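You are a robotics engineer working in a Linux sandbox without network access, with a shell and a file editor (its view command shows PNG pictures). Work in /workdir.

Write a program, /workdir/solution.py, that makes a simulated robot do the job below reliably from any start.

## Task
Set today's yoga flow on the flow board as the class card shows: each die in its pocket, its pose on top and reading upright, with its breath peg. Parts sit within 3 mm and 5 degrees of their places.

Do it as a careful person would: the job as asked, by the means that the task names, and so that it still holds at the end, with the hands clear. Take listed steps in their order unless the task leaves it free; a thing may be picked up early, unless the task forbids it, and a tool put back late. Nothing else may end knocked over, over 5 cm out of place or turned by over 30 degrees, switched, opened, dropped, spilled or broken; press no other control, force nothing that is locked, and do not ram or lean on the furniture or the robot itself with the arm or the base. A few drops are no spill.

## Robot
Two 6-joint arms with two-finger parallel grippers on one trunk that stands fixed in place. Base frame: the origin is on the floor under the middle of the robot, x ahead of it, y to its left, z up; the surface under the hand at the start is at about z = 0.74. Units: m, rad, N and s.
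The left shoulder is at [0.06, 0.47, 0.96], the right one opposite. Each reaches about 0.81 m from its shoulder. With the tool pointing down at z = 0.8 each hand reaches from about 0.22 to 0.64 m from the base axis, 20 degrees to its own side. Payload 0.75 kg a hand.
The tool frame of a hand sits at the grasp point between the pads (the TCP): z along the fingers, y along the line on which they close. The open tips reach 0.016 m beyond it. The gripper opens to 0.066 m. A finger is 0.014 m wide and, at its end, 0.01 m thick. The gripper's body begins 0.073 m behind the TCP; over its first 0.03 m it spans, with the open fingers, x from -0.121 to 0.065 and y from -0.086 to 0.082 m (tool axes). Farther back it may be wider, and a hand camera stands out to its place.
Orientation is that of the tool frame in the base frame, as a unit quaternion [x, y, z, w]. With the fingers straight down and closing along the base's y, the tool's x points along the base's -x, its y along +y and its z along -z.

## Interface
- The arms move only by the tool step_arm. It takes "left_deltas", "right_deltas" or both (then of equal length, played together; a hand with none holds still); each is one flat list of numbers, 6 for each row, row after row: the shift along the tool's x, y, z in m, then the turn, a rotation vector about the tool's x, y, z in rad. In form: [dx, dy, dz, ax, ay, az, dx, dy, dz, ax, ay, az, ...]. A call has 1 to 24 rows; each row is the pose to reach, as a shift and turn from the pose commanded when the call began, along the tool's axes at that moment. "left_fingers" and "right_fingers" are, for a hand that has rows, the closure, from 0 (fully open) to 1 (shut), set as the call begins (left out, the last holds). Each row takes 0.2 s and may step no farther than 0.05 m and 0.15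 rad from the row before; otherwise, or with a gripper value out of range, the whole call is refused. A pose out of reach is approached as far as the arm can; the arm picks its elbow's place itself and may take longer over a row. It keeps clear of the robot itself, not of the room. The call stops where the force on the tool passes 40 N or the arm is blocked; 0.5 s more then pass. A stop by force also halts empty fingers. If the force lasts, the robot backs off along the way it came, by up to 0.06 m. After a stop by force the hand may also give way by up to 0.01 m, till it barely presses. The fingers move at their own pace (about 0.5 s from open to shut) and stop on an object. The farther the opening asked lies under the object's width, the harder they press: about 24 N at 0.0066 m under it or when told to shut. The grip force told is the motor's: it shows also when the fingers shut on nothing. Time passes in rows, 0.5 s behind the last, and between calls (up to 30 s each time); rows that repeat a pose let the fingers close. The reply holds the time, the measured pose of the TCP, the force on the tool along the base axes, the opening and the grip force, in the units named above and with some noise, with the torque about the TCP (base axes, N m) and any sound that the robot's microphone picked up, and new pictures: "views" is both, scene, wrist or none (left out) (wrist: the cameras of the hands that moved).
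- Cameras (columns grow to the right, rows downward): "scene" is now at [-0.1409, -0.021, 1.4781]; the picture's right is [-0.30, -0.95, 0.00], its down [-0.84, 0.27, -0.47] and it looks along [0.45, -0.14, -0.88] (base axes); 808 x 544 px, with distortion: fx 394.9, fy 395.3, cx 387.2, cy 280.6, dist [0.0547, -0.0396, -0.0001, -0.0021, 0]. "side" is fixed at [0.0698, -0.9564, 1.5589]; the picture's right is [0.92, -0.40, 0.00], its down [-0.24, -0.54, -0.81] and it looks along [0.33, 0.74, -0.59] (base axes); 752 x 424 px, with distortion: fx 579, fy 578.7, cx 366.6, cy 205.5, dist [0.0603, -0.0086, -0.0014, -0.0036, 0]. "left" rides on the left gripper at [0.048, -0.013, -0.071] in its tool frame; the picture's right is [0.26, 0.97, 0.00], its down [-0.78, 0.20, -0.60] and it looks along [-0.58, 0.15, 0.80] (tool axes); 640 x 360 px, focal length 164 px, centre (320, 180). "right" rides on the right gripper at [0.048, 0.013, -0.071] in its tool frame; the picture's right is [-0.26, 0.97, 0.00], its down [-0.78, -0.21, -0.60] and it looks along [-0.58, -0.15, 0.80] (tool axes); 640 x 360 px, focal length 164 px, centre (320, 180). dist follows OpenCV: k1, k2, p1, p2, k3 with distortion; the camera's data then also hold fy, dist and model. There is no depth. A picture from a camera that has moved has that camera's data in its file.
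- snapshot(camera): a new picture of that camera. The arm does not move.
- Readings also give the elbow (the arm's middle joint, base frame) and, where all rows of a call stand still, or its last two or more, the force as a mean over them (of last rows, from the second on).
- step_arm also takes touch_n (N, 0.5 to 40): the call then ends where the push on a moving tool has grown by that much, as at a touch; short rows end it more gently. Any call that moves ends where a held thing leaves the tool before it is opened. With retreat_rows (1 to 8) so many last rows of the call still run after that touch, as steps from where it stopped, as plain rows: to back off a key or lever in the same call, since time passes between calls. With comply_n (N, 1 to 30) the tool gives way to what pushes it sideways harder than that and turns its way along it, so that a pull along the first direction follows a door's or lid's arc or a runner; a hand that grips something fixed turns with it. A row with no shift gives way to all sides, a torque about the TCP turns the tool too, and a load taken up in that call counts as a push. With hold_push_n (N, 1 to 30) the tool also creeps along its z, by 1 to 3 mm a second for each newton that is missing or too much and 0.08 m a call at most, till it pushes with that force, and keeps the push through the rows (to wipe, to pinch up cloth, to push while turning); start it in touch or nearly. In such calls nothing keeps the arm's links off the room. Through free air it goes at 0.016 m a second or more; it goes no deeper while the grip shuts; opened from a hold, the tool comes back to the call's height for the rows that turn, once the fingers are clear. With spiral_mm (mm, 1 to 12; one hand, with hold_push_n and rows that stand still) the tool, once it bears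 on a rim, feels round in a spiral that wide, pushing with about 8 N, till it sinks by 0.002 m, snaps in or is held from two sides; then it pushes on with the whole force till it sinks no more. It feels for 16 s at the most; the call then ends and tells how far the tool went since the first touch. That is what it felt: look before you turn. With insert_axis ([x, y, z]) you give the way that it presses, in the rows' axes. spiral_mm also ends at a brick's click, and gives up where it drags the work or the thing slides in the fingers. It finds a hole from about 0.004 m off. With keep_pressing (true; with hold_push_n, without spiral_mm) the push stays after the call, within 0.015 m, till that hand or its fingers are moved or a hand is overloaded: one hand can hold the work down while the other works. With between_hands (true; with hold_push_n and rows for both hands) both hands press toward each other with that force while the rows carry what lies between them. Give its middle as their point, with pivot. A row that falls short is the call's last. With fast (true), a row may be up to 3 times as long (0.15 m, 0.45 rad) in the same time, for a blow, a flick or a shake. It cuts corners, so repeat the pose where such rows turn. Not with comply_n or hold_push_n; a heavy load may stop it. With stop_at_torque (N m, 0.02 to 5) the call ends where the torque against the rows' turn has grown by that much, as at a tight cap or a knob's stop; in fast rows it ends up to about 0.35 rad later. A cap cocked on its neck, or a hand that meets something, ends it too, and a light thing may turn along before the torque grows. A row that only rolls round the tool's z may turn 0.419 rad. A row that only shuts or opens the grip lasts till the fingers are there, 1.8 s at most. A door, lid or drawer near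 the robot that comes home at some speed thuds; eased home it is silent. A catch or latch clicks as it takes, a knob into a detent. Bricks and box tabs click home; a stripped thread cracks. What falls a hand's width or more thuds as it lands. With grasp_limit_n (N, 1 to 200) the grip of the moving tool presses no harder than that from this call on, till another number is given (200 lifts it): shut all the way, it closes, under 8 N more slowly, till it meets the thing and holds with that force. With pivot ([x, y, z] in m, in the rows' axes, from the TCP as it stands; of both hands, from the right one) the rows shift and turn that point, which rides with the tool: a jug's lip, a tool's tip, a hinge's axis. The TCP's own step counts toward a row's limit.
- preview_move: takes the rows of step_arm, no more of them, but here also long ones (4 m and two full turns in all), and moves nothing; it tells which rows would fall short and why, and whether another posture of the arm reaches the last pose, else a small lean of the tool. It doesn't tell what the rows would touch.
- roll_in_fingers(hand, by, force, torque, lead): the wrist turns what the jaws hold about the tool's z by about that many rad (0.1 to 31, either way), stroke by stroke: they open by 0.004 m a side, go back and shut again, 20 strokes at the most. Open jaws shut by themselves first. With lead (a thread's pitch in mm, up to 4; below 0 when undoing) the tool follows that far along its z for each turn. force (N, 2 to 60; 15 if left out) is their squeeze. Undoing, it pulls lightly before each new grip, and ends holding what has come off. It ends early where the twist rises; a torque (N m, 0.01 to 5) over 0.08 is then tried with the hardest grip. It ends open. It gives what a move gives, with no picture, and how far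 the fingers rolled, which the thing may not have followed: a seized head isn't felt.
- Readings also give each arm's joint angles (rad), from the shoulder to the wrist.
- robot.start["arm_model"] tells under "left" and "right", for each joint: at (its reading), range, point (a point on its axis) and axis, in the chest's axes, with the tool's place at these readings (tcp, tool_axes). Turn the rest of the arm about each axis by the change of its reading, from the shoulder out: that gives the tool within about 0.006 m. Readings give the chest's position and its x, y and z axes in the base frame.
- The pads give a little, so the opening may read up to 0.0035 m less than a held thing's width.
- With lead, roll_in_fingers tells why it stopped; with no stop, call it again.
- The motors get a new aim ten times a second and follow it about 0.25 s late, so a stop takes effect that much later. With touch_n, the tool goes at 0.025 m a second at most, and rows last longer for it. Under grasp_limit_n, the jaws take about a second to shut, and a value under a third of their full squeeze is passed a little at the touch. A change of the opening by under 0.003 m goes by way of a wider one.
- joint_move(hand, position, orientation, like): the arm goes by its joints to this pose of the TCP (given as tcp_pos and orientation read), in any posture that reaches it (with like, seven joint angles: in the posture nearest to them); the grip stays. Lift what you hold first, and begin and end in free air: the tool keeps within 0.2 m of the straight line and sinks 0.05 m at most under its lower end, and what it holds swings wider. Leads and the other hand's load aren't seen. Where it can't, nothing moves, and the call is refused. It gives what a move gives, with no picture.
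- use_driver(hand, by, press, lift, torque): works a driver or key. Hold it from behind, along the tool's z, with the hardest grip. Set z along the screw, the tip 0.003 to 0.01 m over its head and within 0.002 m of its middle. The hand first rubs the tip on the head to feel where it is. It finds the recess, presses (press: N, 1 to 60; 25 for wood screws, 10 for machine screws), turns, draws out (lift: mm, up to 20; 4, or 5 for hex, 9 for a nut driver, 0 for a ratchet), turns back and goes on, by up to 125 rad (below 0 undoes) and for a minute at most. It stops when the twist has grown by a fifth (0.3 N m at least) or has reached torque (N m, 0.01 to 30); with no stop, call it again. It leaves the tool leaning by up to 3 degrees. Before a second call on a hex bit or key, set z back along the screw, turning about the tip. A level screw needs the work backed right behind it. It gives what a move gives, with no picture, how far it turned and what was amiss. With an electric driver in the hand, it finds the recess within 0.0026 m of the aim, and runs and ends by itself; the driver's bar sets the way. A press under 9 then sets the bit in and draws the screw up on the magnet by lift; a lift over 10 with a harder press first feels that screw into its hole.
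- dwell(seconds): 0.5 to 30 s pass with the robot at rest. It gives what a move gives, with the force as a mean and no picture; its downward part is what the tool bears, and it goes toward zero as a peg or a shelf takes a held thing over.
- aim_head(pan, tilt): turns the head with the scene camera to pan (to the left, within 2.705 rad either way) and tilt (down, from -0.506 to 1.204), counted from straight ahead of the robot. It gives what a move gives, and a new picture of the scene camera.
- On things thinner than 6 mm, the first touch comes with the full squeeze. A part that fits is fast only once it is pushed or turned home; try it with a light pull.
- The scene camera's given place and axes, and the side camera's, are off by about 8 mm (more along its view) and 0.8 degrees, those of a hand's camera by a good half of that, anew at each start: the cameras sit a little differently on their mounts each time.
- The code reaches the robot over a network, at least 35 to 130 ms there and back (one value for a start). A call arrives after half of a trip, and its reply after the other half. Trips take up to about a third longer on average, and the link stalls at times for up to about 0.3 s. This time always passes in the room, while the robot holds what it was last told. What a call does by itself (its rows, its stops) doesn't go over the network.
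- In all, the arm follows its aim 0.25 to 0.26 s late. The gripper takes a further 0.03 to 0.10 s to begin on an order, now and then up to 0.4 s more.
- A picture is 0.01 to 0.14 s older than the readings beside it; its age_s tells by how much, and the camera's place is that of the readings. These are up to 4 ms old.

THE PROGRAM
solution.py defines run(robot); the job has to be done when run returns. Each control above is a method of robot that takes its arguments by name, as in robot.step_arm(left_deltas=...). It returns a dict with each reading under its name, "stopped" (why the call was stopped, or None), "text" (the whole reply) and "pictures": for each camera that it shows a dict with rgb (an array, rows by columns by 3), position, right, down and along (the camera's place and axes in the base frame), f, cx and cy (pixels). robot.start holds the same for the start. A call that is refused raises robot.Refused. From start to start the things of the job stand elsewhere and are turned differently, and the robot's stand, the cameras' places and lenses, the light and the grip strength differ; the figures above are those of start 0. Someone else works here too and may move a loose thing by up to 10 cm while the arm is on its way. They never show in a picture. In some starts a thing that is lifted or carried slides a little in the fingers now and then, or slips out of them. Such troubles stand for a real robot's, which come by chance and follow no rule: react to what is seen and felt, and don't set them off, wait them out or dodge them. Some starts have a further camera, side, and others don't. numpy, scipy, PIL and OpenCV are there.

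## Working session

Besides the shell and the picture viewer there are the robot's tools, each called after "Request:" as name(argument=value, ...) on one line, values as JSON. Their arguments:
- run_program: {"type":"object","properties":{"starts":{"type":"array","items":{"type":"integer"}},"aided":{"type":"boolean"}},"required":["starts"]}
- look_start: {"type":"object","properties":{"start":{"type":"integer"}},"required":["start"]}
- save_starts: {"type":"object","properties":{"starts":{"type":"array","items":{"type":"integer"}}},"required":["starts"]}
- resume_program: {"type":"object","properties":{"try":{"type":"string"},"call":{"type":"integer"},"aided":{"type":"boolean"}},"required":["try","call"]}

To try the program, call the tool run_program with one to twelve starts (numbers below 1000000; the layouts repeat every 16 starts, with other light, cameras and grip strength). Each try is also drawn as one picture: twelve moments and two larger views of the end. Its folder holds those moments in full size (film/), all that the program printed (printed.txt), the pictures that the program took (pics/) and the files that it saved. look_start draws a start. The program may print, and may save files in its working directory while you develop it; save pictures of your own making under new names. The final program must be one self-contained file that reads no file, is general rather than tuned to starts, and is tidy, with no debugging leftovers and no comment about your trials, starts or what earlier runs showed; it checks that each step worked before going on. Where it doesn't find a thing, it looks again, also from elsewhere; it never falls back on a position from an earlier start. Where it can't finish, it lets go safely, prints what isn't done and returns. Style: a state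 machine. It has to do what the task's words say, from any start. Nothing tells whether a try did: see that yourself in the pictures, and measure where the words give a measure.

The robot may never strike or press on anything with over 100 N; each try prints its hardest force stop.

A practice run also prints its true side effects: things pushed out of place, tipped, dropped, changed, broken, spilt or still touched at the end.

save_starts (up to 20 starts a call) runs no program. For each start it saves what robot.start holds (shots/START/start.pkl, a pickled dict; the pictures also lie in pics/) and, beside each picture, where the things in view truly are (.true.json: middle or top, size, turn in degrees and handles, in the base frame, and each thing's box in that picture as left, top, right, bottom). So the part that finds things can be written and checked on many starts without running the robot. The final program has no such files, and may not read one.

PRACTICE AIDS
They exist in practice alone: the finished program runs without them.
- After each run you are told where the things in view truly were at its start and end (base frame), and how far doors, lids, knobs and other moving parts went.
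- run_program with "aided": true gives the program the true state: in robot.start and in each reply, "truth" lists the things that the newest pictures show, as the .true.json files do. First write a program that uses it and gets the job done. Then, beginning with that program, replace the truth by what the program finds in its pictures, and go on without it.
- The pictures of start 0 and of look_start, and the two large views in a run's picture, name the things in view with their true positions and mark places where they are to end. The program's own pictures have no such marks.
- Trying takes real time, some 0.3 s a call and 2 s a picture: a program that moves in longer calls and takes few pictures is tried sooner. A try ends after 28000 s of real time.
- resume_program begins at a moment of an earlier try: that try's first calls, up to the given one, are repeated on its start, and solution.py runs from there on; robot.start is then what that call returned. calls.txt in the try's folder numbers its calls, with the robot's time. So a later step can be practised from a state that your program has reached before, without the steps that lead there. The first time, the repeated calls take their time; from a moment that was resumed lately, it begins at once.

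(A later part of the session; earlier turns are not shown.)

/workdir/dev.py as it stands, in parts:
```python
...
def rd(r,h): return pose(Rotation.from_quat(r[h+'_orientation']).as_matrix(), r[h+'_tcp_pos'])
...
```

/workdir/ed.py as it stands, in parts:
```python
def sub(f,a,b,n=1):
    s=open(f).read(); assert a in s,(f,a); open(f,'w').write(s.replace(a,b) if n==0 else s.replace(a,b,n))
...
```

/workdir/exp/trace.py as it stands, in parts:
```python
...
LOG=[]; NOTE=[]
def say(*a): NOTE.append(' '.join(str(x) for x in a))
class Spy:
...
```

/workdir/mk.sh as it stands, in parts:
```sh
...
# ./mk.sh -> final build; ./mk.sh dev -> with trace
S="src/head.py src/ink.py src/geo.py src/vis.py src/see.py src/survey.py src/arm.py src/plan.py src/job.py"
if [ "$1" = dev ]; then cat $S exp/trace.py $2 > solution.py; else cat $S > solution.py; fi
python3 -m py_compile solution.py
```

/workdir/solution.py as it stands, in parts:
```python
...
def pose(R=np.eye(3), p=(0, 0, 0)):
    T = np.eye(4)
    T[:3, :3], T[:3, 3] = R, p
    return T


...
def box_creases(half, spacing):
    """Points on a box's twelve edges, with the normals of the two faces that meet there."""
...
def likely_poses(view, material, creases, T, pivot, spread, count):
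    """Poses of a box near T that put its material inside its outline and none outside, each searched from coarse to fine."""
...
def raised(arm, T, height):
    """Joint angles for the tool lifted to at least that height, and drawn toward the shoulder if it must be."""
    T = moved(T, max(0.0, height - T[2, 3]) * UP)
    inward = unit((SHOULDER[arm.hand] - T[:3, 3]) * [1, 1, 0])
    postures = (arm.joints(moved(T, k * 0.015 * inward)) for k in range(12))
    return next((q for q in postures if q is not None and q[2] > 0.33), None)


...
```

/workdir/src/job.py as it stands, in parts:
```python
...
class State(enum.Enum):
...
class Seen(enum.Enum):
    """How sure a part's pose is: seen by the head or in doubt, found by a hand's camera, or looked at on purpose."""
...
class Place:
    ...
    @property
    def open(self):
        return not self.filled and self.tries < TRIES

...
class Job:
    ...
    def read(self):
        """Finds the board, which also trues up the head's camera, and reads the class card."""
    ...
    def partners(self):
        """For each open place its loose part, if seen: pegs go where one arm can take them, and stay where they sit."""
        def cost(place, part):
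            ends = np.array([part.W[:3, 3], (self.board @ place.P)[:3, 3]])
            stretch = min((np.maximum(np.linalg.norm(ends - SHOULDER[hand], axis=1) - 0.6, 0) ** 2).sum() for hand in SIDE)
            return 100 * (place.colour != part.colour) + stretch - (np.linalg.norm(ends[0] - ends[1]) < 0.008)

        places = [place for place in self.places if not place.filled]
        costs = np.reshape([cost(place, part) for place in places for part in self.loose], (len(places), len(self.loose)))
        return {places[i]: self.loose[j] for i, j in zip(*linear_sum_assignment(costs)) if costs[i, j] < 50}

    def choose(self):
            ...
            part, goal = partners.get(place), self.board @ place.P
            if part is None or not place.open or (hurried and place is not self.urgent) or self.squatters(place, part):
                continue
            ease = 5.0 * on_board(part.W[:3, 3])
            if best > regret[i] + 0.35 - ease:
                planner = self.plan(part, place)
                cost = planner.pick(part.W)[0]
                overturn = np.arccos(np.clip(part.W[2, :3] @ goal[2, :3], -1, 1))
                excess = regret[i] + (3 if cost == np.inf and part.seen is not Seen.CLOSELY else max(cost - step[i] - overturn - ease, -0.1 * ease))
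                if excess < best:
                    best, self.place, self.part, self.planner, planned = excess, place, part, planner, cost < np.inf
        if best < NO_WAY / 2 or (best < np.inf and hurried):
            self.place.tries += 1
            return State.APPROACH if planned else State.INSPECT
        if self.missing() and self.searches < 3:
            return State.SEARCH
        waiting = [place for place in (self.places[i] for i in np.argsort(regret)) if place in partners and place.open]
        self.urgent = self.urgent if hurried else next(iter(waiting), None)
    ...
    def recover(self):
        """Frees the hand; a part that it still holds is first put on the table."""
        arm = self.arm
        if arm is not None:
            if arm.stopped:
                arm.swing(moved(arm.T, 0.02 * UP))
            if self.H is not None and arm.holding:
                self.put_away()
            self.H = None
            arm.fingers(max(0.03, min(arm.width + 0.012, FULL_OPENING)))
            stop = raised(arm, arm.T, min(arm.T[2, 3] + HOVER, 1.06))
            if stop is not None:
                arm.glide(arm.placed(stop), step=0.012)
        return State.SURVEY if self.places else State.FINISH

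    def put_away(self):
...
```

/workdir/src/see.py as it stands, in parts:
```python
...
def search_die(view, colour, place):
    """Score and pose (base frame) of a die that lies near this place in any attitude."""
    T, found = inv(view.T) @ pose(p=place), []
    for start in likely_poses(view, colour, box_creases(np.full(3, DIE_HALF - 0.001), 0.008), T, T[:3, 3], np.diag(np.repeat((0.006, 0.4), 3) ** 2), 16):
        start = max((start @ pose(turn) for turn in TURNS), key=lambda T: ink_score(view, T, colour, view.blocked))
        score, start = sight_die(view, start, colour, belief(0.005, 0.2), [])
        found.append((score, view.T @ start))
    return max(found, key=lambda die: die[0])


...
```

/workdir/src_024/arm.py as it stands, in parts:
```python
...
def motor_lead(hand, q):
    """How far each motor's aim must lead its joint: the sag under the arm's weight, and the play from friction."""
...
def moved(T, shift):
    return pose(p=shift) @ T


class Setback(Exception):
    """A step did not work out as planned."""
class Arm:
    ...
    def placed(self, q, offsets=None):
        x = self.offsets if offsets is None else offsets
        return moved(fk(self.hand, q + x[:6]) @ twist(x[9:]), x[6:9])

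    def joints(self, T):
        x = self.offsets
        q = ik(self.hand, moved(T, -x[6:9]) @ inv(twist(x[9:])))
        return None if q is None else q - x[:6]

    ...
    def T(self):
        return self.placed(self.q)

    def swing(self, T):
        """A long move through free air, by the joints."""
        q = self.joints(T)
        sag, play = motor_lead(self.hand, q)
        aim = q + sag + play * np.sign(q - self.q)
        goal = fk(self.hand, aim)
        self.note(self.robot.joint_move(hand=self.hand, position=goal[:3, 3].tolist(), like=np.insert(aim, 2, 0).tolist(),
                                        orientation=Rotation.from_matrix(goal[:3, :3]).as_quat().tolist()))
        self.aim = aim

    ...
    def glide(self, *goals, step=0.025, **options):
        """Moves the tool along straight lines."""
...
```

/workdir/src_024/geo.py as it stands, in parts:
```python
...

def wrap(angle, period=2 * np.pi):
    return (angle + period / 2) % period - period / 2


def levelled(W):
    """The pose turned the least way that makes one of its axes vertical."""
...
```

```bash
cd /workdir && cut -c1-160 src/ink.py | head -40; python3 - <<'E'
from ed import *
open('src/head.py','w').write('''"""Sets the yoga flow of the class card on the flow board.

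The head's camera reads the card and takes stock of the table; views of the board then teach each arm its offsets.
Each die and peg is gripped, if need be set down and gripped anew until it is held the right way round, lowered into its
place under the hand's camera, and checked there. Units are m and rad. A pose is a 4 x 4 matrix: W is that of a part and G
that of the tool in the base frame, H that of a part in the tool, and P that of a part on the board.
"""
import base64
import contextlib
import enum
import functools
import itertools
import zlib

import cv2
import numpy as np
from scipy.optimize import linear_sum_assignment
from scipy.spatial.transform import Rotation

UP = np.array([0.0, 0.0, 1.0])

# The table, and the sizes of the things on it.
TABLE = 0.74
WORK_AREA = np.array([[0.17, -0.37], [0.74, 0.58]])
SLOTS = 6
BOARD_HALF, BOARD_ROUND, BOARD_TOP = np.array([0.215, 0.065, 0.013]), 0.002, TABLE + 0.026
PITCH, POCKET_V, POCKET_HALF, POCKET_DEPTH, HOLE_V, HOLE_RADIUS = 0.068, 0.016, 0.0205, 0.012, -0.040, 0.0048
DIE_HALF, DIE_ROUND = 0.02, 0.002
HEAD_RADIUS, HEAD_HALF, HEAD_ROUND = 0.009, 0.010, 0.0015
STEM_RADIUS, STEM_END, STEM_ROUND = 0.004, -0.021, 0.0026
HOLDER_HALF = np.array([0.04, 0.062, 0.01])
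CARD_WIDTH, CARD_LENGTH, CARD_LEAN, CARD_PITCH, CARD_DOTS, CARD_TILES, CARD_SCALE = 0.42, 0.3, 0.52, 0.0672, 0.1165, 0.174, 1.5

# The poses that are printed on each die, and the colours of the pegs.
DICE = {"green": ("COW", "STAFF", "TREE"), "purple": ("CAT", "STAR", "BOAT"), "red": ("DOG", "WHEEL", "CHAIR"),
        "yellow": ("PLANK", "TREE", "STAR"), "teal": ("COBRA", "BOAT", "WHEEL"), "black": ("CHILD", "CHAIR", "STAFF")}
BREATHS = ("blue", "orange")

# Pictures are scaled so that the table has the level GREY. A colour has a hue, its spread, and a ramp of saturation.
GREY = 100.0
COLOURS = {"wood": (33, 12, 0.17, 0.3), "red": (357, 11, 0.4, 0.6), "orange": (24, 9, -0.02, 0.07), "yellow": (50, 9, 0.55, 0.7),
           "green": (108, 28, 0.3, 0.45), "teal": (183, 17, 0.35, 0.55), "blue": (222, 14, 0.3, 0.48), "purple": (274, 22, 0.28, 0.42)}

# The gripper in the tool frame (a finger's points in mm), the place of a gripped part, and the plate that bears the arms.
FULL_OPENING, PAD_HALF_WIDTH = 0.066, 0.007
TIP, GRIP = np.array([0.004, 0, 0.0164]), np.array([0.004, 0, 0.0124])
FINGER_OUTLINE = [((9.3, 0, 16.4), (-1.1, 0, 16.4), 4, 0.25, 0.75), ((-1.1, 0, 16.4), (-22.3, 6, -40), 14, 0.08, 0.9),
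                  ((15.7, 18.4, -20), (9.3, 0, 16.4), 12, 0.1, 0.92)]
FINGER_PIECES = [
    [(9.3, 0, 16.4), (-1.1, 0, 16.4), (-22.3, 6, -40), (18.8, 5.7, -36), (15.7, 18.4, -20), (-14, 18.4, -20), (19, 24, -34), (-22, 26, -42)],
    [(x, y, z) for x, z in ((18.8, -36), (24, -44), (25.5, -49), (24, -54), (19, -57.5), (-19, -57.5), (-25, -52), (-25, -45))
     for y in (6.5, 27)],
    [(x, y, z) for x in (-19, 19) for y in (7.7, 27) for z in (-57, -72)]]
PAD_BACK = [(9.3, 9, 16.4), (-1.1, 9, 16.4)]
HAND_BOXES = [((-0.036, -0.086, -0.115), (0.036, 0.086, -0.073)), ((-0.125, -0.024, -0.14), (-0.036, 0.024, -0.088)),
              ((-0.035, -0.035, -0.23), (0.035, 0.035, -0.115))]
CAMERA_BLOCK = np.array([(x, y, -0.14) for x in (-0.125, -0.095, -0.065) for y in (-0.024, 0, 0.024)])
ROBOT_PLATE = np.array([(x, y, 0.835) for x in (-0.1, 0.175) for y in (-0.75, 0.75)])

# The soft joints: sag and play of each, the spreads of the offsets (joints, shoulder, tool), and the scatter of a seen pose.
SAG = np.array([[0, 0, 0], [15.7, 10.8, 2.6], [0, 9.5, 2.9], [0, 0, 8], [0, 0, 6], [0, 0, 0]]) * 1e-3
PLAY, PLAY_BY_LOAD = np.array([4.4, 3.0, 5.5, 2.0, 1.0, 3.5]) * 1e-3, np.array([0, 0.5, 0, 0, 0, 0])
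OFFSET_SPREAD = np.array([0.02, 0.02, 0.02, 0.04, 0.04, 0.04] + [0.025, 0.016, 0.01] + [0.004] * 3 + [0.02] * 3)
SCATTER = np.array([0.0006] * 3 + [0.003] * 3)

# Where the head and the hands look from; a view of the board has a place along it, a height, a yaw and a tilt in degrees.
HOVER, NEAR = 0.05, 0.22
HEAD_AIMS = [(0.1, 0.9), (-0.2, 0.8), (0.4, 1.0)]
PARK = {"left": (0.27, 0.55, 1.06), "right": (0.27, -0.55, 1.06)}
CALIBRATION = [(0.05, 0.14, 0.0, 15), (0.15, 0.1, 0.7, 35), (-0.05, 0.1, -0.6, -10), (0.1, 0.12, -0.9, 30), (0.0, 0.09, 0.8, 0),
               (0.2, 0.11, 0.0, -5), (0.12, 0.15, 0.3, 40), (-0.1, 0.13, 0.0, 30)]

# Costs in planning, and how often things are tried.
RISK_BY_MARGIN = {0.012: 0.0, 0.008: 0.2, 0.005: 0.7, 0.002: 2.5, 0.0: 6.0}
REGRASP_COST, NO_WAY = 1.0, 50.0
HOPS, TRIES, MAX_SETBACKS = 7, 8, 40
''')
sub('src/arm.py','''        q = self.joints(T)
        sag, play = motor_lead(self.hand, q)
        aim = q''','''        q = self.joints(T)
        if q is None:
            raise Setback("a place is out of reach")
        sag, play = motor_lead(self.hand, q)
        aim = q''')
sub('src/job.py','''            if arm.stopped:
                arm.swing(moved(arm.T, 0.02 * UP))
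''','''            if arm.stopped:
                arm.swing(self.above(0.02))
''')
sub('src/job.py','''            stop = raised(arm, arm.T, min(arm.T[2, 3] + HOVER, 1.06))
            if stop is not None:
                arm.glide(arm.placed(stop), step=0.012)
        return State.SURVEY if self.places else State.FINISH
''','''            arm.glide(self.above(HOVER), step=0.012)
        return State.SURVEY if self.places else State.FINISH

    def above(self, height):
        """The working tool's pose so much higher up, as far as the arm reaches."""
        arm = self.arm
        q = raised(arm, arm.T, min(arm.T[2, 3] + height, 1.06))
        return arm.T if q is None else arm.placed(q)
''')
E
./mk.sh && python3 - <<'E'
import importlib.util,re,numpy as np
def consts(src):
    g={}; exec(src,g); return {k:v for k,v in g.items() if k.isupper()}
a=consts(open('src_024/head.py').read()); b=consts(open('src/head.py').read())
print(set(a)^set(b),[k for k in a if repr(a[k])!=repr(b[k])])
s=open('solution.py').read()
names=set(re.findall(r'^\s*def (\w+)',s,re.M))|set(b)
print('used once:',[n for n in names if len(re.findall(r'\b'+n+r'\b',s))<2])
print(len(s.split('\n')),'lines; longest',max(map(len,s.split('\n'))), re.findall(r'open\(|pickle|truth|import os|time\.',s))
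E
python3 -m pyflakes solution.py 2>&1 | head
```

```text
# The printed poses as a font: twelve upright faces of 48 by 48 cells, each cell 0 (bare) to 3 (ink).
POSES = "COW CAT DOG PLANK COBRA CHILD TREE STAFF STAR BOAT WHEEL CHAIR".split()
FONT = np.frombuffer(zlib.decompress(base64.b64decode("""
eNrtXYu24yAIzJD//+dtIyAaVOi293X0nG1721ExiToO6B7HTr83Aetv7I9EWH3T/Hie7c/3b/pf7c+4vjjH+OevjwxQW84A/nyYfKWCXuOfOZ5J/5riFVYy
rvAEUzAhgH8Y/sxCpRm0wOO6jiXJDVjh+yp/M55m95fS+Pvzf047AJyvJj0MkS76DcNEbCwpj9hRH7byh98IXH0KVy8nkj5Zrg+ccYkU9Xy7PpZ/V4+44bVE
QXB2KrnhFI9ievmRM0jCaCQ0eGCJb8pnY0DeGHrBuAHXFeGmY4LnK1i7OxfiPqFmTNA7d6DeMi/D7dNOO8nDlEBTN9Gv4DI/hnKYCTiSAcwhaDq1d3OwmoWA
7QTTDqybihhbkrZScHZsjDf5MS0+y9+wnJL/Y77e+O/FO2Rnzn+89QX+8jBIpDOpUpthi3nMQbkVFxOYDVuMuXp46biF/o/KL7eGiQCPDJjcXqpjBz1XLlfu
MR4Vjwt/IlQ+6kJsjgc38VoVUTEICzp/rYzKc/p45ZfJPCTkEMLWaTrgYlOfnd4zVBBlniRkCJN0MMSNSfArS8hi+ML2KFqByBxRAsckJlhBlVhiGYwZCDTZ
Wh2oIEn4en1oxSh7nr2oALenZprBIbRTvMf6Jxn8BwAjPPxHflTBUGobSDpjQwddedzD/+Yc0sgI1GtBI/GWIDIvoao8g7WIzO6XIHtWNce9X4+HAUwJWCll
MuYbBOEvJKYwBxo0gBy8yrPw8cWetnwWqPy1VzG6fqKJACRqtjbaCFLD51+0qJNtmBBWeyexxaCddvr+ETcFz3FIda/l8Akaqd6yMC+kA8goe2SX2Qjio3wY
hj9Ijig+Uge68lY5cKsfSz1hQO0RxU9VzdHMT3vGyHZd8V7pn6pXXO6d/pKiiCAy8Reucr0Wtxn1D8pTKlH8VRszEHLXYTitH+3517NoNnKAf7SYxRiW2ouw
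g8tWxx5WsCB+vicIxaR7e43hxd/FDFT+JHrLfdhpp//r9uklVXKUyIpKaRHq04QjYxC9UEEK/1IFGZ2OshkkgCml7KUzJHKYDMhkkACmSC+oOWgsKHgC5Tle
//pVhBksTNxW7KGVwK0MQ8ZQTngbtViVlrBU5Z72zTEJZKJyADRvjnTGZIZqKF4RRsq9vSl2DFf15Cz44h7CvVeDhRsRWtiPFMJXoODpdotVvFF7SDQaIhGm
XL5HonAx3QLrXT0eGi9EHERl74gz8TQRPzvttNNOi/kuMRHplJ3jBMEMeDHGC7EMdcAPMVIzP4QIo1VMAhlayNIitIhxBRoe2wXdD3Ss4TX3/WgNo0JglTIJ
nv0ysvPF3amZozV62rsEwpRsLDOjvI4GiQauLEICeo7CNtp7Ao5Kl6ILNSmYUmXnRhb9xTJzxnOM8g2v5av5Fn8jTMp+tL26+UFige7Xp8FT3YHhKVLoA6Ab
srVp0U4fG4Xmm0beo9Ns/Jt1KUo7wsKjCFJkxuKDdMmMg/hQ+WfMx2bwCU0qhf6Bz9v3SjhfMQA2sSnMaconL8CFtTOZ1UnEFBZtzuJ/6jOQDf0h2ccpWyHv
LLiEC1MTBKQ+JeeecjgPavnFZ+WVX/H8LPfmj/GkNl128IeZPUWDWthPHAPJctjNHnfjbn0FUaM53RuA9hUde90sYKcP8KrUOJskVvGQ5I3f+N+CT3sfb2lU
ROskW5PExkUWca8B5KWUHvRDBzJffDNb36v04zS6Xhc+JsJSJseHrLvBlQNICDHk7c5QOzy7q0DeU2WlJfUAk32DL3hZZabaf7On27cvjaeBQ1Q9iOIjQ9Wr
/f3v3syyScxOv50ueWmEH4zOw+H8HKQ3TRfGfhF7o0sLygcOZQKZXsGfaYEprS9lpvl4aJWM/pnzFspSO+yLU8dFZvvdS+ctrCpInrfQKT/T3fIMoPuqO6H8
pBfW+M7B5+iOlTmOoTxQdaIu5sdsyHYICq/xrojeql3455LpiVe6s8zgaYTnIOVCPCbl67fyKrFI7ok+QIvXIJ44HhWPGb6GP6uRA7y5T52SgwFh1UfM6kCb
Ou30K0Uk95fpPl9yhdrJhmTnILAFHlG4/IbbVD8lcECYeNwqWEWrdMWtg1uoPb/xZt8xuXqhU6SMJBIL5q6hPxSPFTKUNch/wnChYwnvIL2wDy9/Hlcyyp2S
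B4RlN0r8hGFmNKz4s6klQMxwITG8nj7TBrcUKlQPRHT0HDLnI1ZFZIivMcZHPWiQDLEY460HaYjHBA+X7gleZR29Bhjag9reuoD05KvqnkQXCzQ4tkq/fSL2
tLrTV44tlNb1wwErydhb3r1J6dhbip2vqCvy8HpfY2nP2HpfMWuLWjK4tqgDLM9jpPR5jF0s7bQCh8pOK6DcecsuU55IKG7d4woGRJxm9BkDvhUvfvr9cFu8
f/4PRrwde0CTiRaHp1s7fFAZxAF1TanDzKMDJejH7OiCbgvzTrHUeCTdoQUJMvLwvKtMd5eZ/Wlwo390y5eeAVQdct4qsZxiKMRHypdtbTeKKYSHxR8by4OA
E7XZLbbjeXb60EqNPr0Bm5J7yF9azP6wDFn/0SsZ6Ext/gdlTqCsO7wz4GD5tHRsepbHCfenDyFIOzdBHz7XIduLj7u/5efrOa/rP/JFN7c6goVO1zqQ+uE/
dgP5dVAPRzZXKtTdD46UMaHDZa0jxxU6eOWydRf8dZZPPXvZx0uBRbvV//+Gen5VIsHZHhMCJLvmp+0Vo8t3jsOsUrW6g86ww4EDrP6HF9VVeYz+w5KdvPQP
IlgsQg==
""")), np.uint8).reshape(-1, 48, 48).astype(np.float32) / 3
set() []
used once: ['survey', 'check', 'search', '__str__', 'read', 'scoop', 'wrap', 'unblock', 'choose', 'approach', 'carry', 'set_down', 'inspect', 'calibrate']
2160 lines; longest 153 ['open(']
python3.13: No module named pyflakes
```

```bash
cd /workdir && python3 - <<'E'
from ed import *
w='''def wrap(angle, period=2 * np.pi):
    return (angle + period / 2) % period - period / 2


'''
sub('src/geo.py',w,'')
sub('exp/trace.py','def say(','def wrap(angle, period=2 * np.pi): return (angle + period / 2) % period - period / 2\ndef say(')
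sub('dev.py','def rd(','def wrap(angle, period=2 * np.pi): return (angle + period / 2) % period - period / 2\ndef rd(')
import re
s=open('src/job.py').read()
s=s.replace('def open(self):','def pending(self):'); s=re.sub(r'\.open\b','.pending',s); s=s.replace('For each open place','For each empty place'); open('src/job.py','w').write(s)
E
grep -n "pending" src/job.py | cut -c1-150; ./mk.sh; awk 'length>140{print FILENAME": "FNR": "length}' src/{head,geo,vis,see,survey,arm,plan,job}.py; grep -n "#" solution.py | grep -v -- "-----" | cut -c1-170; grep -n "print(" solution.py
```

```text
40:    def pending(self):
397:            if self.place.pending and self.place.traps(self.board, self.part):
405:        hurried = self.urgent in partners and self.urgent.pending
410:            if part is None or not place.pending or (hurried and place is not self.urgent) or self.squatters(place, part):
425:        waiting = [place for place in (self.places[i] for i in np.argsort(regret)) if place in partners and place.pending]
573:        return State.APPROACH if self.place.pending and self.planner.goal is not None else State.SURVEY
src/head.py: 50: 141
src/see.py: 329: 153
src/job.py: 417: 148
22:# The table, and the sizes of the things on it.
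34:# The poses that are printed on each die, and the colours of the pegs.
39:# Pictures are scaled so that the table has the level GREY. A colour has a hue, its spread, and a ramp of saturation.
44:# The gripper in the tool frame (a finger's points in mm), the place of a gripped part, and the plate that bears the arms.
60:# The soft joints: sag and play of each, the spreads of the offsets (joints, shoulder, tool), and the scatter of a seen pose.
66:# Where the head and the hands look from; a view of the board has a place along it, a height, a yaw and a tilt in degrees.
73:# Costs in planning, and how often things are tried.
78:# The printed poses as a font: twelve upright faces of 48 by 48 cells, each cell 0 (bare) to 3 (ink).
545:# A face's frame holds its right, its up and its normal. Opposite faces show the same pose.
1580:                print(f"{state.name}: {setback}")
1584:        print("Not done: " + ", ".join(undone) if undone else "The flow is set.")
1764:        print("The board or the class card was not found.")
1873:            print("Neither hand's camera makes out the board.")
1935:        print(f"There is no way to bring the {part} to {place.name}.")
2113:            print(f"CHECK: the {self.part} does not sit in {self.place.name}")
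```

```bash
cd /workdir && python3 - <<'E'
from ed import *
sub('src/see.py','''    for start in likely_poses(view, colour, box_creases(np.full(3, DIE_HALF - 0.001), 0.008), T, T[:3, 3], np.diag(np.repeat((0.006, 0.4), 3) ** 2), 16):
''','''    creases, spread = box_creases(np.full(3, DIE_HALF - 0.001), 0.008), np.diag(np.repeat((0.006, 0.4), 3) ** 2)
    for start in likely_poses(view, colour, creases, T, T[:3, 3], spread, 16):
''')
sub('src/job.py','''                excess = regret[i] + (3 if cost == np.inf and part.seen is not Seen.CLOSELY else max(cost - step[i] - overturn - ease, -0.1 * ease))
''','''                doubtful = cost == np.inf and part.seen is not Seen.CLOSELY
                excess = regret[i] + (3 if doubtful else max(cost - step[i] - overturn - ease, -0.1 * ease))
''')
sub('src/head.py','''    [(9.3, 0, 16.4), (-1.1, 0, 16.4), (-22.3, 6, -40), (18.8, 5.7, -36), (15.7, 18.4, -20), (-14, 18.4, -20), (19, 24, -34), (-22, 26, -42)],
''','''    [(9.3, 0, 16.4), (-1.1, 0, 16.4), (-22.3, 6, -40), (18.8, 5.7, -36),
     (15.7, 18.4, -20), (-14, 18.4, -20), (19, 24, -34), (-22, 26, -42)],
''')
E
./mk.sh && rm -rf src_026 && cp -r src src_026 && md5sum solution.py && python3 -c "import solution; print('ok')"
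cat > judge.py <<'E'
"""checks the end truth printed by run_program: paste into a file or use run folder's text"""
import sys,re,glob,os
print([os.listdir(r) for r in sorted(glob.glob('runs/025_start176'))])
E
python3 judge.py
```

```text
bf68a5f97a5baa14a98b439720febdaf  solution.py
ok
[['film', 'calls.txt', 'solution.py', 'trace.txt', 'printed.txt', 'cases.pkl', 'pics', 'log.pkl', 'film.png', 'states.pkl']]
```

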